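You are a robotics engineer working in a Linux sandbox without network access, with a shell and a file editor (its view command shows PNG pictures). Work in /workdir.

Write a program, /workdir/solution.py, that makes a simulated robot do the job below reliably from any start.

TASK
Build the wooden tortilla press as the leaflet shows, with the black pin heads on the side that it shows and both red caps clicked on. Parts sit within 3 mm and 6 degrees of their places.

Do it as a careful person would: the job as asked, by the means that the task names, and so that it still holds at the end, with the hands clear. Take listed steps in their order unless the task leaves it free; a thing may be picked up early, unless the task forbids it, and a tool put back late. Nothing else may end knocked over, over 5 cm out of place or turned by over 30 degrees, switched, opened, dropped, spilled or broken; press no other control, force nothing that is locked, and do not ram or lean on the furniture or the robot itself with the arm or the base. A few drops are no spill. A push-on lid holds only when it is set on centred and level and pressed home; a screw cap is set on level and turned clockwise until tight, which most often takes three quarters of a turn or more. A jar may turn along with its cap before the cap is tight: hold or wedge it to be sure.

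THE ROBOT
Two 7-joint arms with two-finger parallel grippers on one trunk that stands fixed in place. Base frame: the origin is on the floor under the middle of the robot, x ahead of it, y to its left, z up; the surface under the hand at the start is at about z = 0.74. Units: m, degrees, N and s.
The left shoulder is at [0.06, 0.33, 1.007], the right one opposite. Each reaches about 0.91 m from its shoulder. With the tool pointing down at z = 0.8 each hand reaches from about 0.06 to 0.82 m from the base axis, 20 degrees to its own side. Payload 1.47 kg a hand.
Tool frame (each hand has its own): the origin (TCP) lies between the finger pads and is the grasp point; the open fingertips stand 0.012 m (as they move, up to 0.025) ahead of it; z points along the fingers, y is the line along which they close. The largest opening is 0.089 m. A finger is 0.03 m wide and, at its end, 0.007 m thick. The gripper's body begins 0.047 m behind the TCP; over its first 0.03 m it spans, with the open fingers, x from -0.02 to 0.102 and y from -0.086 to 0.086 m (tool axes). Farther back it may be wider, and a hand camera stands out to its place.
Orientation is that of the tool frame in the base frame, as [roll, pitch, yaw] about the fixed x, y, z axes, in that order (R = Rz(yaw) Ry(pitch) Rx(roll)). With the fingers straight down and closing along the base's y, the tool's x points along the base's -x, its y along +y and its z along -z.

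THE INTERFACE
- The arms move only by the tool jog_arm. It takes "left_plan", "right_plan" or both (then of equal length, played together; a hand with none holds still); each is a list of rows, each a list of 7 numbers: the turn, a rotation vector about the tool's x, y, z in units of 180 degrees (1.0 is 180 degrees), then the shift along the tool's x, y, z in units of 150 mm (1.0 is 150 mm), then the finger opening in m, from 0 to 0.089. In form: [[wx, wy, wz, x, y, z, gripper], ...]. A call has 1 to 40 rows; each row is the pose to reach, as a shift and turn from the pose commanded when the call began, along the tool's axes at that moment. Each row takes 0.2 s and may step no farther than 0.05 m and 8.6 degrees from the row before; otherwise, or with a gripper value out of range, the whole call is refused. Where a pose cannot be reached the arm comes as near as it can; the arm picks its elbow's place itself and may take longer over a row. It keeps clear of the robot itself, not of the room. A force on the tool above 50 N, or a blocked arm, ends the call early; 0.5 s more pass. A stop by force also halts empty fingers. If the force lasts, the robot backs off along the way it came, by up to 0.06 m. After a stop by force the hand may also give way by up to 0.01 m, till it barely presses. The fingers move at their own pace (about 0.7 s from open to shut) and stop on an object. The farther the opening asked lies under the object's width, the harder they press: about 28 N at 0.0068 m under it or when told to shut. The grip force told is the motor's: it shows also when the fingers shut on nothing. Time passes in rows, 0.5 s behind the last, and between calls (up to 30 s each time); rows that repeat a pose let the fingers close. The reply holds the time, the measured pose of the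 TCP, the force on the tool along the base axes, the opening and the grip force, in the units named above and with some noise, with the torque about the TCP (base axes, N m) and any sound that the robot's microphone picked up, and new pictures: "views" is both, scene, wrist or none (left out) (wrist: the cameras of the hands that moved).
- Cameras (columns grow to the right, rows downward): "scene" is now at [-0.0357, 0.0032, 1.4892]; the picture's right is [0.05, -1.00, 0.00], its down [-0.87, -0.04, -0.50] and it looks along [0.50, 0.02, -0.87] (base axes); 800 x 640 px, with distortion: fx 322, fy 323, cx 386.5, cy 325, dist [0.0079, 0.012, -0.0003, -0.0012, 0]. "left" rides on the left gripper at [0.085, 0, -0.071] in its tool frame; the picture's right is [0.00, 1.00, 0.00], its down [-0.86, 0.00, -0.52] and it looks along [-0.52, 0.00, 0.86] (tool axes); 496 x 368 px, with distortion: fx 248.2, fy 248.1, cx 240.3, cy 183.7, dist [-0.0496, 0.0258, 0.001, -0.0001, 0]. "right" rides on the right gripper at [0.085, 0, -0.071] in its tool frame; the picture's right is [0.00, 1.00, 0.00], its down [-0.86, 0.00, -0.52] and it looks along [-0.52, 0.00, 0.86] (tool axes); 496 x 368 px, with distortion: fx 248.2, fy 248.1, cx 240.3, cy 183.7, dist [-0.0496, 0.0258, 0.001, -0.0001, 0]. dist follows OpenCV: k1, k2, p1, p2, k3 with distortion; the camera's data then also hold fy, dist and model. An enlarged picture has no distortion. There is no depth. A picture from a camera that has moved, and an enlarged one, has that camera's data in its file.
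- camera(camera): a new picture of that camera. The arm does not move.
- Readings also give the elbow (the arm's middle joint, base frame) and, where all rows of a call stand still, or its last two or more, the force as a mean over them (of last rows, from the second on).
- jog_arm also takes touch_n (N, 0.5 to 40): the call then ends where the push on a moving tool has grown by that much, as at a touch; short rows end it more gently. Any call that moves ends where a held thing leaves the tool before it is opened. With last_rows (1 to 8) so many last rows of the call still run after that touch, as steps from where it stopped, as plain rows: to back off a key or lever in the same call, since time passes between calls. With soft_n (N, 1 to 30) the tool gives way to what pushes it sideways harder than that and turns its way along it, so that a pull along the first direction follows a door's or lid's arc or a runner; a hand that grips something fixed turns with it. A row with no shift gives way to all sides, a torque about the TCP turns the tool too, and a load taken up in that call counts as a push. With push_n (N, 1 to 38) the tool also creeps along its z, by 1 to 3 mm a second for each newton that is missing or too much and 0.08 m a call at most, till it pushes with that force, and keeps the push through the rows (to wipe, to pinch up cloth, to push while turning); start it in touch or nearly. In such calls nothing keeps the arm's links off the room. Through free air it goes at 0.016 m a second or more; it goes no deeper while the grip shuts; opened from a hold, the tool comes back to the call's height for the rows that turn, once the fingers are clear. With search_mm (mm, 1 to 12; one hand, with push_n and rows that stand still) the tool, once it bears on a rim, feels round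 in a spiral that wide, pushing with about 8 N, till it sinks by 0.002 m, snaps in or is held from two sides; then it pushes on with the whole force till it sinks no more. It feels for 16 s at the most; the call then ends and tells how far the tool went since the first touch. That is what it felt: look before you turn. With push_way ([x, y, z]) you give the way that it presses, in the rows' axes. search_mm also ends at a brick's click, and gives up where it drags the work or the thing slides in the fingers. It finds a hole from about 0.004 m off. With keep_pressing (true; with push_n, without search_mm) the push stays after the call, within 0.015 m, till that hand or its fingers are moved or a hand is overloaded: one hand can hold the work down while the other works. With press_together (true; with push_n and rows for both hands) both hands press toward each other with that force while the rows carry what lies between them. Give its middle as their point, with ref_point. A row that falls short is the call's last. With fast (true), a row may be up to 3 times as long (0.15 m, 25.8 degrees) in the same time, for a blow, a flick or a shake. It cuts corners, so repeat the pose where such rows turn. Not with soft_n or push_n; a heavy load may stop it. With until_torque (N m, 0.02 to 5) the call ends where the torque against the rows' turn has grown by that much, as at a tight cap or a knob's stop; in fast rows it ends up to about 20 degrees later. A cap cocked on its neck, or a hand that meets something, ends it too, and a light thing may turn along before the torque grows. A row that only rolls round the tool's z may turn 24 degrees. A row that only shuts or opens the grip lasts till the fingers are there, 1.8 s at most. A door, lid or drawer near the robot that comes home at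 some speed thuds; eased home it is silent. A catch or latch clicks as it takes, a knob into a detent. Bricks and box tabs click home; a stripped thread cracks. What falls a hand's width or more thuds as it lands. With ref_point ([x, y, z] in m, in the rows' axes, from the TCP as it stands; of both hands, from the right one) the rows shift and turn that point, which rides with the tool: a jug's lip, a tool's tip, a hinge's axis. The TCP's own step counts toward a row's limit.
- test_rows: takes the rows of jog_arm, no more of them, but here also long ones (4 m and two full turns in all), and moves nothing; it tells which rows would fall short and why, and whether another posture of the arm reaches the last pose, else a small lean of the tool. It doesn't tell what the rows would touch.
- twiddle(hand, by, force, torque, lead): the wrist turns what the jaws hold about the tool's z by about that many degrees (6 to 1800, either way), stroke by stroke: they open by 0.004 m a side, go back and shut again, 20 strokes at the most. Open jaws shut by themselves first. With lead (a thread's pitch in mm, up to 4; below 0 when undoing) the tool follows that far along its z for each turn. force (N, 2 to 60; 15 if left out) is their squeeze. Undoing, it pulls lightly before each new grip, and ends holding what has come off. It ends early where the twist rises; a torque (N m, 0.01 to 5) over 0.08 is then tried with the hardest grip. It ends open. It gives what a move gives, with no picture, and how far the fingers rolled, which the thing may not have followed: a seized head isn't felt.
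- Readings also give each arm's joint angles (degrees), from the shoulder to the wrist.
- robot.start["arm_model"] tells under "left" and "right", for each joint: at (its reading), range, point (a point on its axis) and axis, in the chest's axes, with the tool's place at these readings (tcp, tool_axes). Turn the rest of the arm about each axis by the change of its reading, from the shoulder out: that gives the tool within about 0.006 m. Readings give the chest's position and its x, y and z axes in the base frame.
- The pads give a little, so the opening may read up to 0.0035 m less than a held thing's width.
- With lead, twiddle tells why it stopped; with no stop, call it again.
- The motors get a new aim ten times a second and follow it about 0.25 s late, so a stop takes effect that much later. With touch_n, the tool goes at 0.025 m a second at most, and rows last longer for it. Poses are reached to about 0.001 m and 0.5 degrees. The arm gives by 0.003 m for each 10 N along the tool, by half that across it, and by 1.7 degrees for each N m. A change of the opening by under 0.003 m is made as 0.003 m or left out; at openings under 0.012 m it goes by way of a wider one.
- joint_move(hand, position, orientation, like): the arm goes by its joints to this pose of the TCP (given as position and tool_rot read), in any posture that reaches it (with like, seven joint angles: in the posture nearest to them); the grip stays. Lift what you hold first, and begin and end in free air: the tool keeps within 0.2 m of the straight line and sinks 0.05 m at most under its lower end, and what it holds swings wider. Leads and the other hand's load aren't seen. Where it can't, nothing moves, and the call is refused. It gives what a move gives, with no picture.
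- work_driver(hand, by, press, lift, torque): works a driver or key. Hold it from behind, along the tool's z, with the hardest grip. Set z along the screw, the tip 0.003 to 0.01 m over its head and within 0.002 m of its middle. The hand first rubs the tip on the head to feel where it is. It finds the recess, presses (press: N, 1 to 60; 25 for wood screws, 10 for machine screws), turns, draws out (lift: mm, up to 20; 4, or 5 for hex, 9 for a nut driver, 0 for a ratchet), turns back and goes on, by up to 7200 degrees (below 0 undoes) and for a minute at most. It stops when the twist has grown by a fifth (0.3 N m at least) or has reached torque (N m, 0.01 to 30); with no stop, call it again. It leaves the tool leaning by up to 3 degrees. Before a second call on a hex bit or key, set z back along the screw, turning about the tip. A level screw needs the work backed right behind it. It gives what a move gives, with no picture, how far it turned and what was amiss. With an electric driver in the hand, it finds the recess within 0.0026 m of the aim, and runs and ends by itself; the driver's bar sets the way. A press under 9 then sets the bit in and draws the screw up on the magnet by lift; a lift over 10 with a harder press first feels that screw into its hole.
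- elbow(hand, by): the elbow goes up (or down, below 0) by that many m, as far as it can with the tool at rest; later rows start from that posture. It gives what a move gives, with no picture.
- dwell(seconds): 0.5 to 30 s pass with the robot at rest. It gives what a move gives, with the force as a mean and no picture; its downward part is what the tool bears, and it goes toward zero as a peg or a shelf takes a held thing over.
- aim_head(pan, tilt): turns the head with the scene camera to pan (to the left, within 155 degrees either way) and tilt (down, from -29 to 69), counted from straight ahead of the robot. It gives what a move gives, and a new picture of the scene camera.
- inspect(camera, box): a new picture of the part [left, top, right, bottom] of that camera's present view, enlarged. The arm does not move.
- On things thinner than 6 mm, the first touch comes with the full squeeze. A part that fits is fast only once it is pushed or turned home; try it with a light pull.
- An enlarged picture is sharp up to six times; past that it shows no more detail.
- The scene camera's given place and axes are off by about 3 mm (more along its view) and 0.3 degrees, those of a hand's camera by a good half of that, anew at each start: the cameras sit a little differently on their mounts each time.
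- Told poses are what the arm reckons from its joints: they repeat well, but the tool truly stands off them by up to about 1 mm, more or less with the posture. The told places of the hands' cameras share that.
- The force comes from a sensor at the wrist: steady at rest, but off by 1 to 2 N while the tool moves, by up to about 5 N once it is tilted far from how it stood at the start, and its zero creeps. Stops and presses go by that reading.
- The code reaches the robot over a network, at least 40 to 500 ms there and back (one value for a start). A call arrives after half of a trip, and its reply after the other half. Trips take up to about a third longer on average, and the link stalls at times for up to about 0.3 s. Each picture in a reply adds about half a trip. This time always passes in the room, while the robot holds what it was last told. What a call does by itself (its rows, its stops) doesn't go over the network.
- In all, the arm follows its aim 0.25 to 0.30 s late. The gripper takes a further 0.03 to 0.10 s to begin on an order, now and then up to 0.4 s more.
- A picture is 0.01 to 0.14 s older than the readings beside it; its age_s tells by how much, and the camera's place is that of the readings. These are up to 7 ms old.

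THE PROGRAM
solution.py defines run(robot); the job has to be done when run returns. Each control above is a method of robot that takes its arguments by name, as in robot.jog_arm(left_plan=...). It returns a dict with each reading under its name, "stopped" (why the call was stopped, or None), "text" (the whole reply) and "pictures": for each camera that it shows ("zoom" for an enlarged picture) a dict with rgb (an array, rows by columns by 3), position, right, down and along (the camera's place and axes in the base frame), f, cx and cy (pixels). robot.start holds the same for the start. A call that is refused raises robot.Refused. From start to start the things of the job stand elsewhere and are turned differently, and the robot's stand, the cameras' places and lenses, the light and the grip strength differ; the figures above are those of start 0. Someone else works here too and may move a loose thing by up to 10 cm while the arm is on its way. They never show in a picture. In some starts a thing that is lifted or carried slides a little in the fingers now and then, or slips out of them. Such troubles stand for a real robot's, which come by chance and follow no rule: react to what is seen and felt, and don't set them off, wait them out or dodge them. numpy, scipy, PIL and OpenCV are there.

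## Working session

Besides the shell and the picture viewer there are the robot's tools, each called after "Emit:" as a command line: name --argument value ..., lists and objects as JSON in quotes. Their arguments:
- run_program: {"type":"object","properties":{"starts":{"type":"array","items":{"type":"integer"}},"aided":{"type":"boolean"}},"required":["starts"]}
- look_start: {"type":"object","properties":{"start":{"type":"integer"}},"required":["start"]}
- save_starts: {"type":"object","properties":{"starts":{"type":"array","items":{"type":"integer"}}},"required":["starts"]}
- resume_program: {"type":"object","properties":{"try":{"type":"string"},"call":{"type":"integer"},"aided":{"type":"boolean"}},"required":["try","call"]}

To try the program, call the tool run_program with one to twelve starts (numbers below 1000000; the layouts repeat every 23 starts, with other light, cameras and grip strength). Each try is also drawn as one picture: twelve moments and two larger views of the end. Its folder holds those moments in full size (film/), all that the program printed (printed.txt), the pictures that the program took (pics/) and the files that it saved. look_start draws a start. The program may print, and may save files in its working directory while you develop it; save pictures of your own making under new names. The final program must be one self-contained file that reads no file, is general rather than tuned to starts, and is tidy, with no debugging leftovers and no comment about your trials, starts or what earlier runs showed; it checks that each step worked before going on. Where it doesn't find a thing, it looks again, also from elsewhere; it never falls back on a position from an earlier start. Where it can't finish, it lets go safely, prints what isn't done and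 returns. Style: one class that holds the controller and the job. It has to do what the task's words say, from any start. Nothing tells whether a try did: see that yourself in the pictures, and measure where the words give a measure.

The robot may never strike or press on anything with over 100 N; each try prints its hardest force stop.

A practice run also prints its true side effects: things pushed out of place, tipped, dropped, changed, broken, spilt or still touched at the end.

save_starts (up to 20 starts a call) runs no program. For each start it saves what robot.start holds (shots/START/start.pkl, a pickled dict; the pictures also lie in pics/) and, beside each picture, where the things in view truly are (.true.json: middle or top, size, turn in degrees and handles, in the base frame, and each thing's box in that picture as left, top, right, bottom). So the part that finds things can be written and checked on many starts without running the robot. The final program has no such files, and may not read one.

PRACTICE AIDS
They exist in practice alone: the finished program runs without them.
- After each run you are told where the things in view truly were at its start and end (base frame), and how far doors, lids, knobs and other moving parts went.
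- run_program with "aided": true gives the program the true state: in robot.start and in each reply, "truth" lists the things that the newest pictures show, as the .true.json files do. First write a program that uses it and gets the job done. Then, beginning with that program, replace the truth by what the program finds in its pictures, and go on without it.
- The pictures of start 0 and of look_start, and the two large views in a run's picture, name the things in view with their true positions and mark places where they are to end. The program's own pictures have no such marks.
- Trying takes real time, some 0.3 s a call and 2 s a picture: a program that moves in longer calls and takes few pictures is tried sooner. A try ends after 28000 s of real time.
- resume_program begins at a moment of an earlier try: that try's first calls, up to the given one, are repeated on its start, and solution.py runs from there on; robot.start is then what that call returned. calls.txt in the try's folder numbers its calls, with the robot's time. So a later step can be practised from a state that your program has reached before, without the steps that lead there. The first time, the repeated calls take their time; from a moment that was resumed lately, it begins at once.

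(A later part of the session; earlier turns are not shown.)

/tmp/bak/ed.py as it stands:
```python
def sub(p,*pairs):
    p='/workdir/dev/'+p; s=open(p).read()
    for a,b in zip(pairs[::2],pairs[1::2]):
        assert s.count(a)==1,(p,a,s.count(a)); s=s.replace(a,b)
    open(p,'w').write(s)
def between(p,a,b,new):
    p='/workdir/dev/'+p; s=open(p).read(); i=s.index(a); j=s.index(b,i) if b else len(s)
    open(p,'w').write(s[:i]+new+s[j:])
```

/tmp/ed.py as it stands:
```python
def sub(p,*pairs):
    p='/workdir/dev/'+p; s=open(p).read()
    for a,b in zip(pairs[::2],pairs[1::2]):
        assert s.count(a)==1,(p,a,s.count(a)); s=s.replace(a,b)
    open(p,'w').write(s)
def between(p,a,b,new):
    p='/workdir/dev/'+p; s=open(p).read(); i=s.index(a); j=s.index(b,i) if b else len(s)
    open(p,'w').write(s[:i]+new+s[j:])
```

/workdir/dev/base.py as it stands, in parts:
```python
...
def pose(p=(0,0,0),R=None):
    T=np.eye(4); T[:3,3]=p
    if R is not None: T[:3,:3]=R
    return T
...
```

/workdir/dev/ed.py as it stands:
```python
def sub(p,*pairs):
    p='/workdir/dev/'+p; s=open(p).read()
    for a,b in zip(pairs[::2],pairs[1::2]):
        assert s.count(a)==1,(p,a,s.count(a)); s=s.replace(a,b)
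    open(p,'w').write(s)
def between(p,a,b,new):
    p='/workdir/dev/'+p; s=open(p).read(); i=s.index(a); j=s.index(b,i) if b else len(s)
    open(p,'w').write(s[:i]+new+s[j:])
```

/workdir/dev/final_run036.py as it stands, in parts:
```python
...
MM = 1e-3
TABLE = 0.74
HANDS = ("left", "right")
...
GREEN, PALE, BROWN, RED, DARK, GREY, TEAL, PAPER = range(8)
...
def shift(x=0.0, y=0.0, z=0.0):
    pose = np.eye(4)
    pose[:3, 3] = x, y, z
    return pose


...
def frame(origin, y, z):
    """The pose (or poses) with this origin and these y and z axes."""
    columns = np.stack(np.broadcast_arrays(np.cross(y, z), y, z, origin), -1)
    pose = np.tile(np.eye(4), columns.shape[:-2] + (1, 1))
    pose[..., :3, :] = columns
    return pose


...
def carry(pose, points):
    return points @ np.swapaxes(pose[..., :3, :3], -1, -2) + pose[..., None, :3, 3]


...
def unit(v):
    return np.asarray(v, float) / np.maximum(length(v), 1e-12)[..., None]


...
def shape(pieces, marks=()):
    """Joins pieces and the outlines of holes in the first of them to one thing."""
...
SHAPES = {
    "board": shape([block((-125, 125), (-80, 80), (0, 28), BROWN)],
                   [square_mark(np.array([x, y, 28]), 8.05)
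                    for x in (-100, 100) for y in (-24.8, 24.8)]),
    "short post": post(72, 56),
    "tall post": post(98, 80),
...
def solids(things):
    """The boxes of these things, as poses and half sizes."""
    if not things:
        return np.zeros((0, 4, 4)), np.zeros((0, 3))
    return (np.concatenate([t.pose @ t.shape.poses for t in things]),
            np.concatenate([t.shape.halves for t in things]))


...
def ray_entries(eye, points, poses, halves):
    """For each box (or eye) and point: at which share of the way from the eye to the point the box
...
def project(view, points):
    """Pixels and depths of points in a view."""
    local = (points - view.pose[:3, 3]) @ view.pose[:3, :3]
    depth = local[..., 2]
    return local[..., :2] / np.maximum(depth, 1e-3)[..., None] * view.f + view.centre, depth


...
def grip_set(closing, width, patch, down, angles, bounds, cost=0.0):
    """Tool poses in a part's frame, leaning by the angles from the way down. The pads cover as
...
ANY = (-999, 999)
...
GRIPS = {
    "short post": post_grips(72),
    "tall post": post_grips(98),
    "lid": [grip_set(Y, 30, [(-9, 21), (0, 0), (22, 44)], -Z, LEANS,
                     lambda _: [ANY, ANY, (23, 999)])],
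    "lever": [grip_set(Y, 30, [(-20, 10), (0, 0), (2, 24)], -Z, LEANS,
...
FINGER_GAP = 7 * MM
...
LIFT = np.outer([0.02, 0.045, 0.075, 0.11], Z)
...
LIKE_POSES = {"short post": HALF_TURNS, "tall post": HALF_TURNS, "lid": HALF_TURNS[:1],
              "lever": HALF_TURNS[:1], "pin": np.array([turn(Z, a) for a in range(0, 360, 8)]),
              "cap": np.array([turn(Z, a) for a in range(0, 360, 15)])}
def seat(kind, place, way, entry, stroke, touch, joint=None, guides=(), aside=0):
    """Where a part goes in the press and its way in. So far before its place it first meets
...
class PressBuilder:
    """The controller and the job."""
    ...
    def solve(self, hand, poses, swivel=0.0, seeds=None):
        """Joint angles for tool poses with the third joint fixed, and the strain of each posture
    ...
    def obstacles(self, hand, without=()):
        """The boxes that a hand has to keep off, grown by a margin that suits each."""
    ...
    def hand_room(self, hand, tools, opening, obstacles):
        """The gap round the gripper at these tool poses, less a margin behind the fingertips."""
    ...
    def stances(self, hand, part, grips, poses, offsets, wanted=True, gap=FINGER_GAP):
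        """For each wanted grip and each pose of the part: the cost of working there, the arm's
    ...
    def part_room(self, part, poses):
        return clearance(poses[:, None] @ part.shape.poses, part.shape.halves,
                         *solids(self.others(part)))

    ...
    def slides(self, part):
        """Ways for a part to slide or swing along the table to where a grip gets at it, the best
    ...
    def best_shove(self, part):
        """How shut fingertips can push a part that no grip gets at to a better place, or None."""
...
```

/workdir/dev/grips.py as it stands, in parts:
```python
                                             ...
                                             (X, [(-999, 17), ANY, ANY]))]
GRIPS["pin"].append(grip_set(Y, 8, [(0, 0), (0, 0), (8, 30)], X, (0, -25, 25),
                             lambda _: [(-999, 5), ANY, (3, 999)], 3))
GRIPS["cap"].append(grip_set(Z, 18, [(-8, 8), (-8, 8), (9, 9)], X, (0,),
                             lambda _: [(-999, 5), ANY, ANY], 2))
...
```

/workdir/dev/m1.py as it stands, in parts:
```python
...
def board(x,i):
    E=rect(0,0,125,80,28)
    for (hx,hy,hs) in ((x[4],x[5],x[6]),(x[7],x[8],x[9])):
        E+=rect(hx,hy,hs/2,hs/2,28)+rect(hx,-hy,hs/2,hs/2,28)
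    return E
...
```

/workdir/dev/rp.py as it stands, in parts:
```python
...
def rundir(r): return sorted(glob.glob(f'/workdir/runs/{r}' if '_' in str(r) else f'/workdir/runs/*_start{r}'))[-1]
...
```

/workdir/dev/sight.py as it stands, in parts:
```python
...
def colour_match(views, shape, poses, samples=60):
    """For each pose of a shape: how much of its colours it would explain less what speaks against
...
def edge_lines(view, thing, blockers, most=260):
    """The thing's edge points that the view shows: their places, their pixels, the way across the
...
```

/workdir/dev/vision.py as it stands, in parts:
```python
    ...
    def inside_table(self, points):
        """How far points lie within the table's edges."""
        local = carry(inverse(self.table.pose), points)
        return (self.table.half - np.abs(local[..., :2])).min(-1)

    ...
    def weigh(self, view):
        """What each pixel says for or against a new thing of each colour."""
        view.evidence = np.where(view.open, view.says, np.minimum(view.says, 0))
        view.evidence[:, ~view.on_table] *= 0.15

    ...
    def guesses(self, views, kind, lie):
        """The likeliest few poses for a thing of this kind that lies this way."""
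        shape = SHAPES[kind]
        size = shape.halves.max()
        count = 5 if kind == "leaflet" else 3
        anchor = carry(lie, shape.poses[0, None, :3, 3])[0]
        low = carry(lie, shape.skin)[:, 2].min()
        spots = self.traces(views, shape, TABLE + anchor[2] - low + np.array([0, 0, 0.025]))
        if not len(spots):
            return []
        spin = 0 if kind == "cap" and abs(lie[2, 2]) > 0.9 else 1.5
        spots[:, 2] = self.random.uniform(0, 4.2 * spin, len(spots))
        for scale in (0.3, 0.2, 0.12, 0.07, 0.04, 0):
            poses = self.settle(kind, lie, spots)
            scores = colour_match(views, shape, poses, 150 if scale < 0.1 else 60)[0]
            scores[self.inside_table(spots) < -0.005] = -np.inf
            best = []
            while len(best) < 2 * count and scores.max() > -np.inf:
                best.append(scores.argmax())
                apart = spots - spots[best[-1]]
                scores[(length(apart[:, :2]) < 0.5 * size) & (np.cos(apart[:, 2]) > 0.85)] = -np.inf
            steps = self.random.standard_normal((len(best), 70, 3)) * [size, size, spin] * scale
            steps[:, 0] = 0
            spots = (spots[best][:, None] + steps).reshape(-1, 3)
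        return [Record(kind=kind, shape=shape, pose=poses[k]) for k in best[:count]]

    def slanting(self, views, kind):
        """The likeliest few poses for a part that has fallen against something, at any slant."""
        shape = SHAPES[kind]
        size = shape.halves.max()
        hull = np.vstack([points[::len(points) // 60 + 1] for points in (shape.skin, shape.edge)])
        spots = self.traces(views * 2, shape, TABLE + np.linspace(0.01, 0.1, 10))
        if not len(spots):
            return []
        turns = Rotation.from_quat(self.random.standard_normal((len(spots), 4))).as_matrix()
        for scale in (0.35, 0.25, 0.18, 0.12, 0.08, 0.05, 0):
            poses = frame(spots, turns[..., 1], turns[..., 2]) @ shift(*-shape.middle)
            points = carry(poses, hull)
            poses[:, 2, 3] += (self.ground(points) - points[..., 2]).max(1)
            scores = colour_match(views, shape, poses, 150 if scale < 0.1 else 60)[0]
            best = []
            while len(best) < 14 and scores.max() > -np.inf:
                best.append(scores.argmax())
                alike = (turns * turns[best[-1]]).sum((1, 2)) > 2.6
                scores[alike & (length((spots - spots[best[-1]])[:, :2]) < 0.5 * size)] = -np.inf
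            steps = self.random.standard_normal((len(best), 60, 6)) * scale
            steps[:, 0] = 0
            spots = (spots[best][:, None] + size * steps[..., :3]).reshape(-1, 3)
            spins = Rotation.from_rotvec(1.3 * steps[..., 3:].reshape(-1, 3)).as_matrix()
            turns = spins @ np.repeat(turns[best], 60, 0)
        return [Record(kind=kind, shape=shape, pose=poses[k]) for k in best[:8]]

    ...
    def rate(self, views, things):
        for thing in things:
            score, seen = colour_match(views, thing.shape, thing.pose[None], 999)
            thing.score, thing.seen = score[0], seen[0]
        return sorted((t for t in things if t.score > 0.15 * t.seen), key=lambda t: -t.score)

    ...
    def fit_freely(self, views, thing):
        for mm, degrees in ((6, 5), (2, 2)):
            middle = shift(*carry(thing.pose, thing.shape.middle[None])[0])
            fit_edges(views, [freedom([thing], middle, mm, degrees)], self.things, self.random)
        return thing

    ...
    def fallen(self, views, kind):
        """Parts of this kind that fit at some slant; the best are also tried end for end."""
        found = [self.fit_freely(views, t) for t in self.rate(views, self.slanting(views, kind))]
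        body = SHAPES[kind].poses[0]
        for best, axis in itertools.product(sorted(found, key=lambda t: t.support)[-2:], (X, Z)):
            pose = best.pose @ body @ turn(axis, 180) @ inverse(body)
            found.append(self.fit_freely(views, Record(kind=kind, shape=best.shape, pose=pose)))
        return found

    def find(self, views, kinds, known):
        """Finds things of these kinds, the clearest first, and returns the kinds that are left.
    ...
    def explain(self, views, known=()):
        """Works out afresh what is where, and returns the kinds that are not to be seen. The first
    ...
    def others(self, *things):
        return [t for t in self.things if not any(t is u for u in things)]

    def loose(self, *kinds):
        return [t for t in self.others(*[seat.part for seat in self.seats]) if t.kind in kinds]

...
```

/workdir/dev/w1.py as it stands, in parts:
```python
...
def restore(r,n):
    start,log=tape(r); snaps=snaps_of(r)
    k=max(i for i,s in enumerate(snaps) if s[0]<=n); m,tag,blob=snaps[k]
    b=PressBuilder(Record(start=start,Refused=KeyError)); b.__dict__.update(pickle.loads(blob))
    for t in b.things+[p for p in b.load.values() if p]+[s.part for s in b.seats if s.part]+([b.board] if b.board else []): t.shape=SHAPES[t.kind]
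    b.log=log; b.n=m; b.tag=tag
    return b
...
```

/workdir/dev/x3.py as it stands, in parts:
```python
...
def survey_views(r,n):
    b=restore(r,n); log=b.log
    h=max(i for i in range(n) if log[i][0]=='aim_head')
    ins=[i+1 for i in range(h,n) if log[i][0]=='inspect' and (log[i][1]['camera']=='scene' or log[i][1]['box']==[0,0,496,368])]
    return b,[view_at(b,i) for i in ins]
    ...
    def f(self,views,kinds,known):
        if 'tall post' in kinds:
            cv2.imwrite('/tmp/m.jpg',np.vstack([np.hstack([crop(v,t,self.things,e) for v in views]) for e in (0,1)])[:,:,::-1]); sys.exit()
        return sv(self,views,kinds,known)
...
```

```bash
cd /workdir/dev; export OMP_NUM_THREADS=1 OPENBLAS_NUM_THREADS=1; ./mk; cat w1.py; cat > y1.py <<'E'
exec(open('/workdir/dev/x3.py').read().split("\nif __name__=='__main__':\n    b,vs")[0])
np.set_printoptions(precision=3,suppress=True,linewidth=200)
for r,n in (('041_start142',465),('041_start143',535),('041_start145',378)):
    b=restore(r,n); t=b.loose('pin')[0]
    print(r,b.tag,t.pose[:3,3],t.pose[:3,2],[ (x.kind[:3],x.pose[:3,3].round(3).tolist()) for x in b.loose('block','rest','cap','lever')], b.board.pose[:3,3], b.board.pose[:3,0])
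    for k,g in enumerate(GRIPS['pin']):
        for hand in HANDS:
            poses=t.pose[None,None]@LIKE_POSES['pin']; tools=(poses@g.poses[:,None,None]).reshape(-1,4,4)
            tools=tools[tools[:,2,2]<-0.17]
            ob=b.obstacles(hand,[t])
            room=np.min([b.hand_room(hand,shift(*o)@tools,g.width+FINGER_GAP,ob) for o in [0*Z,*LIFT]],0)
            st=b.solve(hand,tools)[1]
            s=b.stances(hand,t,g,[t.pose],LIFT)
            print('  set',k,hand,'room best %.1f'%(room.max()*1e3),'nroom',(room>.0008).sum(),'nreach',(st<np.inf).sum(),'both',((room>.0008)&(st<np.inf)).sum(),s.costs.ravel())
    print('  slides',len(b.slides(t)))
E
python y1.py
```

```text
built
exec(open('/workdir/dev/rp.py').read())
import re,functools
tape=functools.lru_cache(1)(tape)
@functools.lru_cache(1)
def snaps_of(r): return pickle.load(open(rundir(r)+'/snaps.pkl','rb'))
def restore(r,n):
    start,log=tape(r); snaps=snaps_of(r)
    k=max(i for i,s in enumerate(snaps) if s[0]<=n); m,tag,blob=snaps[k]
    b=PressBuilder(Record(start=start,Refused=KeyError)); b.__dict__.update(pickle.loads(blob))
    for t in b.things+[p for p in b.load.values() if p]+[s.part for s in b.seats if s.part]+([b.board] if b.board else []): t.shape=SHAPES[t.kind]
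    b.log=log; b.n=m; b.tag=tag
    return b
if __name__=='__main__':
  out=[]
  for r in sys.argv[2:]:
    for line in open(rundir(r)+'/log.txt'):
        m=re.match(r'(\d+) part ([a-z ]+) \[',line)
        if not m: continue
        n,kind=int(m[1]),m[2]
        b=restore(r,n-1); v=view_at(b,n)
        tcp=b.tool(v.camera)[:3,3]
        part=min(b.loose(kind),key=lambda t:length(t.pose[:2,3]-tcp[:2]))
        second=tcp[2]-part.pose[2,3]<0.125 and b.log[n-2][0]=='jog_arm' and 'touch_n' in b.log[n-2][1]
        mm=1.5 if second else 4
        p0=part.pose; res=[]
        long=p0[:3,0] if kind in('lid','lever') else p0[:3,2]
        for d in ([0,.012,-.025,.045,-.08] if abs(long[2])<.3 else [0]):
            w=turned(part,Z,0); w.pose=shift(*d*long*[1,1,0])@p0
            deg=0.01 if kind=='cap' and abs(p0[2,2])>.7 else mm*(3 if kind=='cap' else 1)
            fit_edges([v],[b.lying_freedom(w,mm,deg)],b.others(part),b.random)
            if d==0: true=w.pose
            res.append((d,w.support,w.least,w.shown,length((w.pose-true)[:3,3])))
        out.append((r,n,kind,mm,res))
  pickle.dump(out,open(sys.argv[1],'wb'))
041_start142 plan [0.812 0.115 0.75 ] [-0.12  -0.993 -0.012] [('blo', [0.672, 0.119, 0.74]), ('res', [0.69, 0.26, 0.74]), ('cap', [0.837, 0.19, 0.739])] [ 0.713 -0.042  0.741] [-0.998  0.068  0.003]
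  set 0 left room best -2.1 nroom 0 nreach 31 both 0 [inf inf inf inf inf inf]
  set 0 right room best -2.1 nroom 0 nreach 0 both 0 [inf inf inf inf inf inf]
  set 1 left room best -1.1 nroom 0 nreach 16 both 0 [inf inf inf inf]
  set 1 right room best -1.1 nroom 0 nreach 0 both 0 [inf inf inf inf]
  set 2 left room best -0.6 nroom 0 nreach 8 both 0 [inf inf]
  set 2 right room best -0.6 nroom 0 nreach 0 both 0 [inf inf]
  set 3 left room best 1.5 nroom 6 nreach 27 both 0 [inf inf inf inf inf inf]
  set 3 right room best 1.5 nroom 6 nreach 0 both 0 [inf inf inf inf inf inf]
  slides 2
041_start143 plan [0.82  0.117 0.758] [ 0.051 -0.888  0.457] [('blo', [0.669, 0.22, 0.74]), ('res', [0.678, 0.37, 0.74]), ('cap', [0.739, 0.455, 0.74])] [0.689 0.025 0.74 ] [-0.99   0.143 -0.   ]
  set 0 left room best -5.6 nroom 0 nreach 25 both 0 [inf inf inf inf inf inf]
  set 0 right room best -5.6 nroom 0 nreach 0 both 0 [inf inf inf inf inf inf]
  set 1 left room best -3.4 nroom 0 nreach 18 both 0 [inf inf inf inf]
  set 1 right room best -3.4 nroom 0 nreach 0 both 0 [inf inf inf inf]
  set 2 left room best -1.7 nroom 0 nreach 4 both 0 [inf inf]
  set 2 right room best -1.7 nroom 0 nreach 0 both 0 [inf inf]
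  set 3 left room best 3.2 nroom 9 nreach 32 both 0 [inf inf inf inf inf inf]
  set 3 right room best 3.2 nroom 9 nreach 0 both 0 [inf inf inf inf inf inf]
  slides 7
041_start145 plan [ 0.341 -0.062  0.771] [-0.008  1.    -0.014] [('blo', [0.428, -0.07, 0.741]), ('res', [0.497, -0.198, 0.74]), ('cap', [0.657, -0.025, 0.741])] [0.415 0.094 0.74 ] [0.991 0.136 0.005]
  set 0 left room best -6.3 nroom 0 nreach 101 both 0 [inf inf inf inf inf inf]
  set 0 right room best -6.3 nroom 0 nreach 82 both 0 [inf inf inf inf inf inf]
  set 1 left room best -3.3 nroom 0 nreach 73 both 0 [inf inf inf inf]
  set 1 right room best -3.3 nroom 0 nreach 64 both 0 [inf inf inf inf]
  set 2 left room best -1.3 nroom 0 nreach 39 both 0 [inf inf]
  set 2 right room best -1.3 nroom 0 nreach 34 both 0 [inf inf]
  set 3 left room best -1.2 nroom 0 nreach 98 both 0 [inf inf inf inf inf inf]
  set 3 right room best -1.2 nroom 0 nreach 98 both 0 [inf inf inf inf inf inf]
  slides 0
```

```bash
cd /workdir; ls runs/*/snaps.pkl | wc -l; ls runs/*/snaps.pkl | sed 's/runs.//;s/.snaps.pkl//' | tr '\n' ' '; du -sh runs; df -h /workdir | tail -1; grep -h "slipped" runs/*/printed.txt | sort | uniq -c; cat dev/rp.py
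```

```text
71
011_start0 013_start1 013_start10 013_start11 013_start12 013_start4 013_start6 014_start51 014_start52 014_start55 014_start67 015_start70 015_start71 015_start72 015_start76 015_start77 015_start80 016_start82 016_start83 016_start88 016_start89 016_start91 016_start94 018_start102 018_start105 018_start107 018_start112 018_start117 018_start98 019_start104 019_start108 019_start109 019_start110 019_start113 019_start96 020_start96 021_start104 023_start120 024_start120 025_start120 026_start124 026_start125 026_start126 026_start127 026_start128 026_start129 027_start130 027_start131 027_start132 027_start133 027_start134 027_start135 028_start136 028_start137 028_start138 028_start139 028_start140 028_start154 032_start151 033_start151 035_start145 038_start158 039_start158 040_start141 040_start142 040_start143 040_start145 041_start141 041_start142 041_start143 041_start145 7.0G	runs
/dev/vda        252G  8.7G   73G  11% /
     14 Setback: the cap slipped out of the fingers.
      8 Setback: the lever slipped out of the fingers.
      4 Setback: the lid slipped out of the fingers.
      3 Setback: the pin slipped out of the fingers.
      8 Setback: the short post slipped out of the fingers.
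     16 Setback: the tall post slipped out of the fingers.
import sys,time,pickle,glob,os
exec(''.join(open(f'/workdir/dev/{f}.py').read() for f in ('geo','grips','sight','motion','vision','plan','job','util')))
exec(open('/workdir/dev/lab.py').read().split("for f in ('geo','grips','sight','motion','vision','plan','util')))")[1])
PressBuilder.note=lambda self,*a:None
def rundir(r): return sorted(glob.glob(f'/workdir/runs/{r}' if '_' in str(r) else f'/workdir/runs/*_start{r}'))[-1]
def tape(r):
    start,log=pickle.load(open(rundir(r)+'/tape.pkl','rb'))
    return start,log
def dec(r): return dict(r,pictures={n:dict(p,rgb=cv2.imdecode(p['rgb'],1)) for n,p in r['pictures'].items()})
def restore(r,n):
    """builder as it stood at the last snapshot at or before call n"""
    start,log=tape(r); snaps=pickle.load(open(rundir(r)+'/snaps.pkl','rb'))
    k=max(i for i,s in enumerate(snaps) if s[0]<=n); m,tag,blob=snaps[k]
    b=PressBuilder(Record(start=start,Refused=KeyError)); d=pickle.loads(blob)
    b.__dict__.update(d)
    for t in b.things+[p for p in b.load.values() if p]+[s.part for s in b.seats if s.part]+([b.board] if b.board else []): t.shape=SHAPES[t.kind]
    b.log=log; b.n=m; b.tag=tag
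    return b
def view_at(b,n):
    name,k,r=b.log[n-1]; assert name=='inspect',name
    st=[x[2] for x in b.log[:n] if isinstance(x[2],dict) and 'left_position' in x[2]][-1]
    b.state=st
    return b.make_view(k['camera'],dec(r)['pictures']['zoom'])
def scored(v,t,others=()):
    im=cv2.resize(v.rgb,None,fx=1.5,fy=1.5); l=edge_lines(v,t,solids(list(others)+v.arms)); s,p=edge_profiles(l,1.0)
    blur=np.hypot(.7,.3*MM*v.f/l.depth); f=(s*np.exp(-.5*(p/blur[:,None]/1.5)**2)).max(1)
    for q,x in zip(l.pixels*1.5+.25,f): cv2.circle(im,tuple(np.int32(q*16)),40,(int(255*(1-x)),int(255*x),0),-1,cv2.LINE_AA,4)
    return im
```

```bash
cd /workdir/dev; export OMP_NUM_THREADS=1 OPENBLAS_NUM_THREADS=1; cat > y2.py <<'E'
exec(open('/workdir/dev/x3.py').read().split("\nif __name__=='__main__':\n    b,vs")[0])
np.set_printoptions(precision=3,suppress=True,linewidth=200)
def rest_pose(b,rng,near):
    """a pin at rest on the boxes of the things"""
    P,H=solids([t for t in b.things if t.kind not in('leaflet',)])
    s=np.r_[np.linspace(-15,0,4),np.linspace(6,78,13)]*MM; r=np.where(s<=0,11,4)*MM
    for _ in range(99):
        xy=near+rng.normal(0,0.07,2); a=rng.uniform(0,7); best=None
        for sl in np.radians(np.arange(-35,36,1.)):
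            d=np.array([np.cos(a)*np.cos(sl),np.sin(a)*np.cos(sl),np.sin(sl)])
            pts=np.r_[xy,0]+(s-0.022)[:,None]*d
            top=pts*[1,1,0]+2*Z
            g=np.array([2-2*min(ray_entries(p,(p*[1,1,0])[None],P,H).min(),1) for p in top]); g=np.maximum(g,TABLE)
            z=(g+r/np.cos(sl)-pts[:,2]).max()
            if best is None or z<best[0]: best=(z,d,sl)
        z,d,sl=best
        if abs(sl)>0.59 or z>TABLE+0.06: continue
        pose=frame(np.r_[xy,z]-0.022*d,unit(np.cross(Z,d)),d)
        if b.inside_table(pose[None,:3,3])[0]<0.02: continue
        if b.part_room(Record(kind='pin',shape=SHAPES['pin']),pose[None])[0]<-3*MM: continue
        return pose
def shaft(lo,hi,angles,deep): return grip_set(Y, 8, [(0, 0), (0, 0), (lo, hi)], X, angles, lambda _: [(-999, deep), ANY, (3, 999)], 3)
extra={'s2':shaft(8,30,(0,-25,25),2.5),'m5':shaft(30,52,(0,-25,25),5),'m2':shaft(30,52,(0,-25,25),2.5),'e5':shaft(55,77,(0,-25,25),5),'e2':shaft(55,77,(0,-25,25),2.5),
 's45':shaft(8,30,(-45,45),5),'e45':shaft(55,77,(-45,45),5),'e45_2':shaft(55,77,(-45,45),2.5),
 'h':grip_set(Y, 22, [(0, 0), (0, 0), (-15, -2)], X, (0,-25,25,45,-45),lambda _: [(-999, 4), ANY, ANY], 3),
 'h9':grip_set(Y, 22, [(0, 0), (0, 0), (-15, -2)], X, (0,-25,25,45,-45),lambda _: [(-999, 8.3), ANY, ANY], 3)}
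rng=np.random.default_rng(int(sys.argv[1])); out=[]
def test(b,t):
    ok=lambda g:min(b.stances(h,t,g,[t.pose],LIFT).costs.min() for h in HANDS)<np.inf
    if any(ok(g) for g in GRIPS['pin']): return 'ok',{}
    e={k:ok(g) for k,g in extra.items()}
    return ('shove' if b.best_shove(t) else 'no'),e
for r in sys.argv[2:]:
    if ':' in r:
        r,n=r.split(':'); b=restore(r,int(n)); res=test(b,b.loose('pin')[0]); print(r,res[0],[k for k in res[1] if res[1][k]],flush=True); continue
    L=[int(l.split()[0]) for l in open(rundir(r)+'/log.txt') if ' move pin' in l and 'True' in l]
    for n in L[:2]:
        b=restore(r,n); t=b.loose('pin')[0]; seat=[s for s in b.seats if s.kind=='pin' and not s.part][0]
        goal=carry(b.board.pose@seat.pose,np.array([[0,0,-0.06]]))[0,:2]; src=t.pose[:2,3].copy()
        b.things=b.others(t)
        for k in range(6):
            f=rng.uniform(0.2,1); pose=rest_pose(b,rng,src*(1-f)+f*goal)
            if pose is None: continue
            t.pose=pose; b.things.append(t); res=test(b,t); b.things.pop(); out.append(res)
            if res[0]!='ok': print(r,pose[:3,3],pose[:3,2],res[0],[k for k in res[1] if res[1][k]],flush=True)
import collections; print(collections.Counter(o[0] for o in out))
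pickle.dump(out,open(f'/tmp/pins{sys.argv[1]}.pkl','wb'))
E
(timeout 560 python y2.py 1 041_start142:465 041_start143:535 041_start145:378 026_start124 026_start125 026_start126 026_start127 026_start128 026_start129 028_start136 028_start137 028_start138 > /tmp/a.txt 2>&1 &
timeout 560 python y2.py 2 027_start130 027_start131 027_start132 027_start133 027_start134 027_start135 028_start139 028_start140 028_start154 > /tmp/b.txt 2>&1; wait); cat /tmp/a.txt /tmp/b.txt
```

```text
Traceback (most recent call last):
  File "/workdir/dev/y2.py", line 35, in <module>
    r,n=r.split(':'); b=restore(r,int(n)); res=test(b,b.loose('pin')[0]); print(r,res[0],[k for k in res[1] if res[1][k]],flush=True); continue
                                               ~~~~^^^^^^^^^^^^^^^^^^^^^
  File "/workdir/dev/y2.py", line 31, in test
    e={k:ok(g) for k,g in extra.items()}
         ~~^^^
  File "/workdir/dev/y2.py", line 29, in <lambda>
    ok=lambda g:min(b.stances(h,t,g,[t.pose],LIFT).costs.min() for h in HANDS)<np.inf
                ~~~^^^^^^^^^^^^^^^^^^^^^^^^^^^^^^^^^^^^^^^^^^^^^^^^^^^^^^^^^^^
  File "/workdir/dev/y2.py", line 29, in <genexpr>
    ok=lambda g:min(b.stances(h,t,g,[t.pose],LIFT).costs.min() for h in HANDS)<np.inf
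                    ~~~~~~~~~^^^^^^^^^^^^^^^^^^^^^
  File "<string>", line 1601, in stances
ValueError: matmul: Input operand 1 has a mismatch in its core dimension 0, with gufunc signature (n?,k),(k,m?)->(n?,m?) (size 1 is different from 4)
Traceback (most recent call last):
  File "/workdir/dev/y2.py", line 44, in <module>
    t.pose=pose; b.things.append(t); res=test(b,t); b.things.pop(); out.append(res)
                                         ~~~~^^^^^
  File "/workdir/dev/y2.py", line 31, in test
    e={k:ok(g) for k,g in extra.items()}
         ~~^^^
  File "/workdir/dev/y2.py", line 29, in <lambda>
    ok=lambda g:min(b.stances(h,t,g,[t.pose],LIFT).costs.min() for h in HANDS)<np.inf
                ~~~^^^^^^^^^^^^^^^^^^^^^^^^^^^^^^^^^^^^^^^^^^^^^^^^^^^^^^^^^^^
  File "/workdir/dev/y2.py", line 29, in <genexpr>
    ok=lambda g:min(b.stances(h,t,g,[t.pose],LIFT).costs.min() for h in HANDS)<np.inf
                    ~~~~~~~~~^^^^^^^^^^^^^^^^^^^^^
  File "<string>", line 1601, in stances
ValueError: matmul: Input operand 1 has a mismatch in its core dimension 0, with gufunc signature (n?,k),(k,m?)->(n?,m?) (size 1 is different from 4)
```

```bash
cd /workdir/dev; export OMP_NUM_THREADS=1 OPENBLAS_NUM_THREADS=1; sed -i 's/^rng=np.random/print({k:len(g.poses) for k,g in extra.items()}); extra={k:g for k,g in extra.items() if len(g.poses)}\nrng=np.random/' y2.py
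(timeout 560 python y2.py 1 041_start142:465 041_start143:535 041_start145:378 026_start124 026_start125 026_start126 026_start127 026_start128 026_start129 028_start136 028_start137 028_start138 > /tmp/a.txt 2>&1 &
timeout 560 python y2.py 2 027_start130 027_start131 027_start132 027_start133 027_start134 027_start135 028_start139 028_start140 028_start154 > /tmp/b.txt 2>&1; wait); cat /tmp/a.txt /tmp/b.txt
```

```text
{'s2': 2, 'm5': 6, 'm2': 2, 'e5': 6, 'e2': 2, 's45': 4, 'e45': 4, 'e45_2': 0, 'h': 10, 'h9': 10}
041_start142 no []
041_start143 no ['h']
041_start145 no ['s2', 'm5', 'm2', 's45']
Traceback (most recent call last):
  File "/workdir/dev/y2.py", line 39, in <module>
    b=restore(r,n); t=b.loose('pin')[0]; seat=[s for s in b.seats if s.kind=='pin' and not s.part][0]
  File "<string>", line 9, in restore
  File "<string>", line 781, in __init__
  File "<string>", line 448, in leaflet_steps
  File "<string>", line 448, in <genexpr>
TypeError: 'types.SimpleNamespace' object is not callable
{'s2': 2, 'm5': 6, 'm2': 2, 'e5': 6, 'e2': 2, 's45': 4, 'e45': 4, 'e45_2': 0, 'h': 10, 'h9': 10}
027_start130 [ 0.602 -0.171  0.761] [ 0.046 -0.999  0.   ] no ['h']
Traceback (most recent call last):
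  File "/workdir/dev/y2.py", line 39, in <module>
    b=restore(r,n); t=b.loose('pin')[0]; seat=[s for s in b.seats if s.kind=='pin' and not s.part][0]
  File "<string>", line 9, in restore
  File "<string>", line 781, in __init__
  File "<string>", line 448, in leaflet_steps
  File "<string>", line 448, in <genexpr>
TypeError: 'types.SimpleNamespace' object is not callable
```

```bash
cd /workdir/dev; export OMP_NUM_THREADS=1 OPENBLAS_NUM_THREADS=1; sed -i 's/; seat=\[s for/; st=[s for/; s/b.board.pose@seat.pose/b.board.pose@st.pose/; s/range(6):/range(10):/' y2.py
(timeout 560 python y2.py 1 026_start124 026_start125 026_start126 026_start127 026_start128 026_start129 028_start136 028_start137 028_start138 > /tmp/a.txt 2>&1 &
timeout 560 python y2.py 2 027_start130 027_start131 027_start132 027_start133 027_start134 027_start135 028_start139 028_start140 028_start154 > /tmp/b.txt 2>&1; wait); cat /tmp/a.txt /tmp/b.txt
```

```text
{'s2': 2, 'm5': 6, 'm2': 2, 'e5': 6, 'e2': 2, 's45': 4, 'e45': 4, 'e45_2': 0, 'h': 10, 'h9': 10}
026_start124 [0.793 0.143 0.77 ] [-0.987 -0.161  0.   ] shove ['h', 'h9']
026_start125 [ 0.721 -0.132  0.751] [-0.784 -0.614 -0.087] shove ['h']
026_start125 [ 0.627 -0.262  0.751] [ 0.986  0.14  -0.087] no []
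026_start127 [ 0.673 -0.227  0.755] [-0.333 -0.911  0.242] no ['m5', 'm2', 'e5', 'e2', 'e45']
026_start128 [0.481 0.21  0.751] [-0.37   0.925 -0.087] no ['e45']
026_start128 [0.775 0.331 0.751] [-0.977  0.197 -0.087] shove ['h']
026_start129 [ 0.254 -0.082  0.758] [0.927 0.028 0.375] shove ['e5', 'h', 'h9']
028_start136 [0.65  0.072 0.758] [-0.454 -0.801  0.391] no ['e5', 'e2', 'e45']
028_start137 [0.75  0.168 0.751] [ 0.849 -0.521 -0.087] no []
028_start137 [0.838 0.172 0.751] [ 0.861  0.501 -0.087] shove ['s45', 'h', 'h9']
028_start138 [ 0.464 -0.228  0.757] [-0.257  0.897  0.358] no ['e5', 'e2', 'e45', 'h', 'h9']
028_start138 [ 0.454 -0.226  0.758] [0.06  0.912 0.407] no ['m5', 'e5', 'e2', 'e45', 'h', 'h9']
Counter({'ok': 168, 'no': 7, 'shove': 5})
{'s2': 2, 'm5': 6, 'm2': 2, 'e5': 6, 'e2': 2, 's45': 4, 'e45': 4, 'e45_2': 0, 'h': 10, 'h9': 10}
027_start130 [ 0.602 -0.171  0.761] [ 0.046 -0.999  0.   ] no ['h']
027_start130 [ 0.668 -0.173  0.751] [-0.993  0.074 -0.087] no ['s2']
027_start132 [ 0.338 -0.024  0.751] [-0.882 -0.464 -0.087] no ['e2']
027_start132 [ 0.477 -0.117  0.751] [-0.96  -0.266 -0.087] shove ['m5', 'm2', 'e2', 's45']
027_start132 [ 0.347 -0.025  0.751] [ 0.996 -0.035 -0.087] no []
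027_start133 [ 0.582 -0.048  0.798] [-0.995  0.037 -0.087] shove ['s2', 'm2']
027_start133 [ 0.596 -0.047  0.798] [ 0.82  -0.545 -0.174] no []
027_start134 [0.573 0.318 0.751] [-0.969 -0.231 -0.087] no ['m5', 'm2']
027_start134 [0.615 0.341 0.755] [0.139 0.96  0.242] shove ['m5', 'm2', 'e5', 'e2', 'e45', 'h', 'h9']
027_start134 [0.62  0.335 0.751] [ 0.801  0.592 -0.087] no ['e2']
027_start134 [0.746 0.213 0.751] [ 0.93   0.356 -0.087] no []
027_start134 [0.657 0.22  0.757] [0.716 0.599 0.358] no ['e5', 'e2', 'e45']
027_start135 [ 0.675 -0.169  0.751] [ 0.944 -0.319 -0.087] shove ['m5']
027_start135 [ 0.546 -0.176  0.757] [-0.834 -0.419  0.358] no ['e5', 'e2', 'e45']
028_start139 [0.402 0.06  0.751] [ 0.467  0.88  -0.087] no []
028_start139 [0.821 0.132 0.751] [ 0.031  0.996 -0.087] no []
028_start139 [0.682 0.149 0.751] [ 0.972  0.219 -0.087] no []
028_start140 [0.53  0.115 0.758] [0.866 0.312 0.391] no ['m5', 'e5', 'e2', 'e45', 'h', 'h9']
028_start140 [0.578 0.082 0.77 ] [-0.559  0.829  0.   ] no ['m5', 'e5', 'e2', 'e45']
028_start140 [0.797 0.126 0.77 ] [-0.663 -0.748  0.017] no []
028_start154 [ 0.479 -0.049  0.751] [ 0.986 -0.144 -0.087] shove ['m2']
Counter({'ok': 139, 'no': 16, 'shove': 5})
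```

```bash
cd /workdir/dev; export OMP_NUM_THREADS=1 OPENBLAS_NUM_THREADS=1; cat > /tmp/e.py <<'E'
from ed import *
between('grips.py','GRIPS["pin"].append(','GRIPS["cap"].append(','''GRIPS["pin"] += [grip_set(Y, width, [(0, 0), (0, 0), span], X, angles,
                          lambda _, b=[(-999, deep), ANY, reach]: b, cost)
                 for width, span, reach, angles, deep, cost in (
                     (8, (8, 30), (3, 999), (0, -25, 25), 5, 3),
                     (8, (55, 77), ANY, (0, -25, 25, -45, 45), 5, 4),
                     (8, (20, 50), (3, 999), (0,), 2.7, 4),
                     (22, (-15, -2), ANY, (0, -25, 25, -45, 45), 4, 4))]
''')
sub('vision.py','''            scores = colour_match(views, shape, poses, 150 if scale < 0.1 else 60)[0]
            best = []
            while len(best) < 14''','''            scores = colour_match(views, shape, poses, 150 if scale < 0.1 else 60)[0]
            scores[self.inside_table(spots) < 0.3 * size] = -np.inf
            best = []
            while len(best) < 14''')
E
PYTHONPATH=. python /tmp/e.py; ./lg 041_start141 225 270 200; cat > y3.py <<'E'
exec(open('/workdir/dev/x3.py').read().split("\nif __name__=='__main__':\n    b,vs")[0])
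np.set_printoptions(precision=3,suppress=True,linewidth=200)
b,vs=survey_views('041_start141',254); print(len(vs))
old=PressBuilder.fallen
def spy(self,views,kind):
    r=old(self,views,kind)
    for t in r: print(kind,carry(t.pose,t.shape.middle[None])[0],t.pose[:3,2],round(t.support,2),round(t.least,2),t.shown)
    return r
PressBuilder.fallen=spy
print(b.explain(vs,[]))
t=b.loose('lid')
if t:
    t=t[0]; print(carry(t.pose,t.shape.middle[None])[0],t.pose[:3,2],t.support,t.score,t.seen)
else: t=b.board
def big(v,t):
    im=v.rgb.copy(); c,d=project(v,carry(t.pose,t.shape.middle[None])); c=c[0]; r=0.2*v.f/max(d[0],.05); s=220/r
    im=cv2.warpAffine(im,np.float32([[s,0,220-s*c[0]],[0,s,220-s*c[1]]]),(440,440))
    l=edge_lines(v,t,solids(b.others(t)+v.arms))
    for p in l.pixels: cv2.circle(im,tuple(np.int32(((p-c)*s+220)*16)),14,(0,255,255),-1,cv2.LINE_AA,4)
    return im
ims=[big(v,t) for v in vs[1:5]]
cv2.imwrite('/tmp/m.jpg',np.vstack([np.hstack(ims[:2]),np.hstack(ims[2:])])[:,:,::-1])
E
python y3.py
```

```text
225 part lid [0.84] 0.8 198 [0.3 -0.4 -0.4 | -0.1 0.1 -0.1]
227 part lid [0.79] 0.72 182 [0.5 0 -0.2 | -0.1 -0.1 0.1]
230 grip lid 0.84 0.79 155
230 taken lid 0.03 None
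233 DROP lid [0.002 0.008 0.169]
235 setback the lid slipped out of the fingers
242 review tall post 266 0.69 0.71
242 review tall post 133 0.69 0.67
248 review tall post 319 0.67 0.56
248 review tall post 172 0.66 0.34
251 review tall post 446 0.69 0.57
251 review tall post 291 0.71 0.47
254 review tall post 571 0.65 0.5
254 review tall post 406 0.67 0.46
254 survey 7 56s [[-3.5 2.1 -1.8 | 0 0 -0.2] [-0.1 -0.1 0.6 | 0 0 0] [-0.5 1.3 -1.1 | 0 0 0]]
254 setback no hand gets at the lid
260 review tall post 133 0.68 0.71
260 review tall post 133 0.67 0.7
266 review tall post 164 0.63 0.48
266 review tall post 165 0.65 0.42
266 survey 5 24s [[-3.5 2.1 -1.8 | 0 0 -0.2] [-0.1 -0.1 0.6 | 0 0 0] [-0.5 1.3 -1.1 | 0 0 0]]
266 move lid right 6.0 False [ 0.15 0.664 -0.733 0.473 -0.691 0.878] [-0.074 -0.665 -0.743 0.549 -0.52 0.792]
269 part lid [0.1] 0.08 211 [-0.3 -2.3 1.4 | -1.6 0.1 1.3]
269 setback the lid is not where it was
7
lid [ 0.54  -0.68   0.808] [ 0.191  0.484 -0.854] 0.5 0.21 73
lid [ 0.574 -0.679  0.813] [-0.126 -0.563  0.817] 0.35 0.16 135
lid [ 0.571 -0.693  0.837] [ 0.136  0.504 -0.853] 0.35 0.29 129
lid [ 0.557 -0.662  0.83 ] [-0.094 -0.588  0.803] 0.33 0.22 141
lid [ 0.55  -0.664  0.783] [-0.241 -0.383  0.892] 0.22 0.11 184
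lid [ 0.516 -0.691  0.797] [ 0.177  0.48  -0.859] 0.37 0.2 107
['lid']
```

View /tmp/m.jpg

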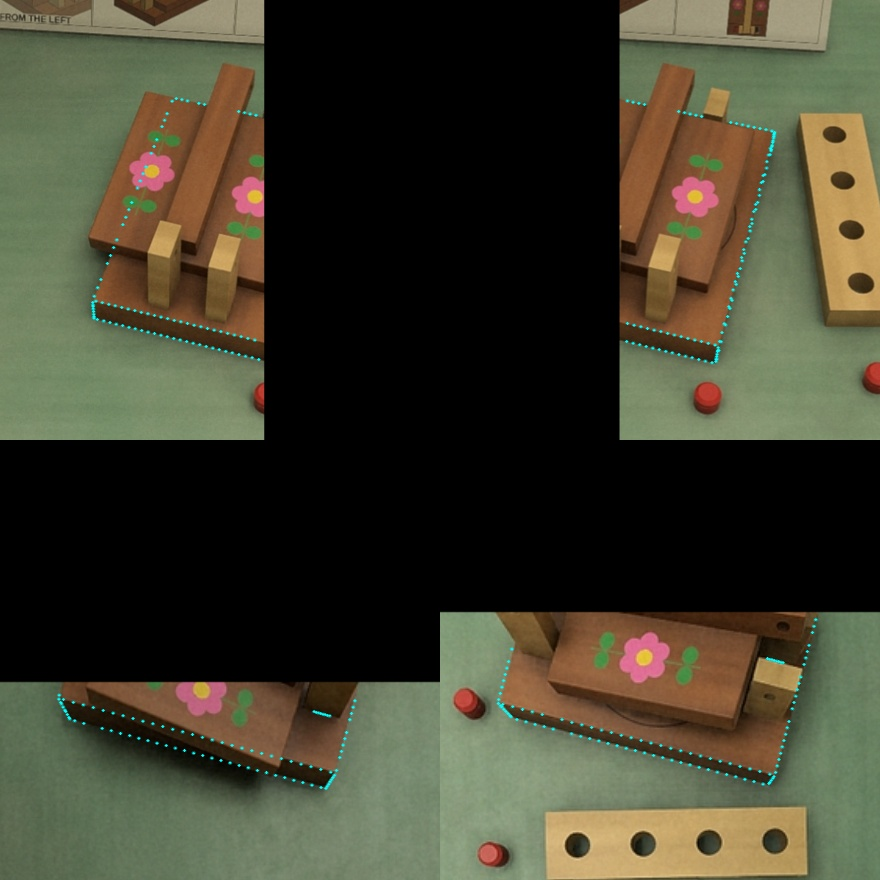

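```bash
cd /workdir/dev; grep -n "0.3 \* size\|(55, 77)" vision.py grips.py; ls ../runs/041_start141 | head -60 | tr '\n' ' '
```

```text
vision.py:143:            scores[self.inside_table(spots) < 0.3 * size] = -np.inf
grips.py:79:                     (8, (55, 77), ANY, (0, -25, 25, -45, 45), 5, 4),
calls.txt film film.png log.txt pics printed.txt snaps.pkl solution.py tape.pkl v018_survey.jpg v021_part.jpg v023_part.jpg v026_grip.jpg v030_load.jpg v031_press.jpg v034_load.jpg v035_press.jpg v041_press.jpg v047_part.jpg v049_part.jpg v052_grip.jpg v070_survey.jpg v074_part.jpg v076_part.jpg v079_grip.jpg v084_load.jpg v093_part.jpg v095_part.jpg v098_grip.jpg v101_load.jpg v102_press.jpg v105_load.jpg v106_press.jpg v112_press.jpg v117_part.jpg v119_part.jpg v122_grip.jpg v140_survey.jpg v144_part.jpg v146_part.jpg v149_grip.jpg v153_load.jpg v154_press.jpg v157_load.jpg v158_press.jpg v164_press.jpg v170_part.jpg v172_part.jpg v175_grip.jpg v195_survey.jpg v199_part.jpg v201_part.jpg v204_grip.jpg v208_load.jpg v209_press.jpg v212_load.jpg v213_press.jpg v219_press.jpg v225_part.jpg v227_part.jpg 
```

```bash
cd /workdir/dev; export OMP_NUM_THREADS=1 OPENBLAS_NUM_THREADS=1; cat > /tmp/e.py <<'E'
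from ed import *
sub('vision.py','''            scores[self.inside_table(spots) < 0.3 * size] = -np.inf
''','''            scores[self.inside_table(points).min(1) < 0] = -np.inf
''','''        found = [self.fit_freely(views, t) for t in self.rate(views, self.slanting(views, kind))]
''','''        if kind == "lid":
            # It may lie on the board, which has the same colour.
            for view in views:
                view.open[BROWN] = view.open[GREEN]
                self.weigh(view)
        found = [self.fit_freely(views, t) for t in self.rate(views, self.slanting(views, kind))]
''','''        return found

    def find(''','''        return [thing for thing in found if thing.least > 0.3]

    def find(''')
E
PYTHONPATH=. python /tmp/e.py; python y3.py
```

```text
7
lid [ 0.579 -0.037  0.799] [-0.163  0.057  0.985] 0.72 0.7 1126
lid [ 0.577 -0.031  0.797] [-0.165  0.057  0.985] 0.38 0.37 1077
lid [ 0.608 -0.046  0.804] [-0.161  0.059  0.985] 0.57 0.45 1092
[]
[ 0.579 -0.037  0.799] [-0.163  0.057  0.985] 0.7153945150736041 108527.23624265796 154072.85071043525
```

```bash
cd /workdir/dev; export OMP_NUM_THREADS=1 OPENBLAS_NUM_THREADS=1; (timeout 570 python x5.py 038_start158 041_start141 041_start142 > /tmp/a.txt 2>&1 & timeout 570 python x5.py 041_start143 041_start145 > /tmp/b.txt 2>&1; wait); cut -c1-330 /tmp/a.txt /tmp/b.txt
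```

```text
038_start158 30 11 [] 32s ['lev', 'pin', 'pin', 'tal'] [('tall post', True, array([ 0.49 , -0.049,  0.818]), np.float64(0.89), 0.72)]
038_start158 40 5 [] 20s ['pin', 'pin', 'tal'] [('tall post', True, array([ 0.489, -0.049,  0.819]), np.float64(0.89), 0.81)]
041_start141 18 5 [] 23s ['pin'] []
041_start141 70 5 [] 19s [] []
041_start141 140 5 [] 16s [] []
041_start141 195 5 [] 14s [] []
041_start141 254 7 [] 20s ['lid'] [('lid', True, array([ 0.579, -0.037,  0.799]), np.float64(0.98), 0.72)]
041_start141 266 5 ['lid'] 14s ['lid'] []
041_start141 298 10 [] 33s ['lid', 'lev', 'pin', 'pin'] [('lid', True, array([ 0.579, -0.037,  0.799]), np.float64(0.98), 0.71)]
041_start141 328 11 [] 21s ['lid'] [('lid', True, array([ 0.573, -0.035,  0.786]), np.float64(-0.99), 0.63)]
041_start141 343 6 [] 24s ['lid', 'pin', 'pin'] [('lid', True, array([ 0.579, -0.037,  0.799]), np.float64(0.99), 0.71)]
041_start142 18 5 [] 22s ['lev'] []
041_start142 72 5 [] 22s ['lev', 'sho', 'tal'] []
041_start142 122 5 [] 15s ['lev'] []
041_start142 194 5 [] 16s ['lev', 'tal'] []
041_start142 265 5 [] 13s ['lev'] []
041_start142 287 5 [] 13s ['lev'] []
041_start142 406 5 [] 10s ['lev'] []
041_start142 463 5 [] 7s [] []
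041_start142 477 5 [] 7s [] []
041_start142 491 5 [] 7s [] []
041_start143 19 5 [] 23s ['pin'] []
041_start143 118 5 [] 17s ['pin'] []
041_start143 145 5 [] 16s ['pin'] []
041_start143 174 5 [] 13s [] []
041_start143 210 5 [] 12s [] []
041_start143 231 5 [] 14s ['pin'] []
041_start143 462 5 [] 10s ['lev'] []
041_start143 533 5 [] 7s [] []
041_start143 547 5 [] 7s [] []
041_start143 561 5 [] 7s [] []
041_start145 19 5 [] 25s ['lev'] []
041_start145 45 5 [] 22s ['lev'] []
041_start145 127 5 [] 13s [] []
041_start145 181 5 [] 13s ['lev'] []
041_start145 376 5 [] 10s ['pin'] []
041_start145 390 5 [] 9s ['pin'] []
041_start145 404 5 [] 9s ['pin'] []
```

```bash
cd /workdir/dev; export OMP_NUM_THREADS=1 OPENBLAS_NUM_THREADS=1; cat > /tmp/e.py <<'E'
from ed import *
sub('vision.py','''        turns = Rotation.from_quat(self.random.standard_normal((len(spots), 4))).as_matrix()
''','''        weights = (0.15, 0.15, 1, 1) if kind == "lid" else 1
        turns = Rotation.from_quat(weights * self.random.normal(size=(len(spots), 4))).as_matrix()
''')
E
PYTHONPATH=. python /tmp/e.py; cat > y4.py <<'E'
exec(open('/workdir/dev/x3.py').read().split("\nif __name__=='__main__':\n    b,vs")[0])
np.set_printoptions(precision=3,suppress=True,linewidth=200)
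sv=PressBuilder.find
class Stop(Exception): pass
def f(self,views,kinds,known):
    r=sv(self,views,kinds,known)
    if 'lid' in kinds: raise Stop
    return r
PressBuilder.find=f
for n in map(int,sys.argv[1:]):
    b,vs=survey_views('041_start141',n)
    for k in range(4):
        try: b.explain(vs[:5],[])
        except Stop: pass
        print(n,[(carry(t.pose,t.shape.middle[None])[0],t.pose[:3,2],round(t.support,2)) for t in b.loose('lid')],flush=True)
E
(python y4.py 254 266 298 > /tmp/a.txt 2>&1 & python y4.py 328 343 > /tmp/b.txt 2>&1; wait); cat /tmp/a.txt /tmp/b.txt
```

```text
254 [(array([ 0.577, -0.035,  0.795]), array([-0.254,  0.09 ,  0.963]), np.float64(0.6))]
254 [(array([ 0.579, -0.037,  0.799]), array([-0.162,  0.051,  0.985]), np.float64(0.75))]
254 [(array([ 0.577, -0.035,  0.795]), array([-0.255,  0.091,  0.963]), np.float64(0.6))]
254 [(array([ 0.579, -0.037,  0.799]), array([-0.162,  0.051,  0.986]), np.float64(0.75))]
266 [(array([ 0.571, -0.034,  0.798]), array([-0.166,  0.05 ,  0.985]), np.float64(0.63))]
266 []
266 [(array([ 0.571, -0.034,  0.798]), array([-0.166,  0.051,  0.985]), np.float64(0.63))]
266 [(array([ 0.579, -0.037,  0.799]), array([-0.163,  0.051,  0.985]), np.float64(0.73))]
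298 [(array([ 0.579, -0.037,  0.799]), array([-0.162,  0.051,  0.986]), np.float64(0.73))]
298 []
298 []
298 [(array([ 0.57 , -0.034,  0.798]), array([-0.162,  0.05 ,  0.986]), np.float64(0.59))]
328 [(array([ 0.579, -0.037,  0.799]), array([-0.161,  0.053,  0.985]), np.float64(0.76))]
328 []
328 [(array([ 0.579, -0.037,  0.799]), array([-0.162,  0.053,  0.985]), np.float64(0.76))]
328 [(array([ 0.579, -0.037,  0.799]), array([-0.162,  0.053,  0.985]), np.float64(0.76))]
343 [(array([ 0.579, -0.037,  0.799]), array([-0.162,  0.051,  0.986]), np.float64(0.74))]
343 [(array([ 0.579, -0.037,  0.799]), array([-0.162,  0.051,  0.986]), np.float64(0.74))]
343 []
343 [(array([ 0.579, -0.037,  0.799]), array([-0.162,  0.051,  0.986]), np.float64(0.74))]
```

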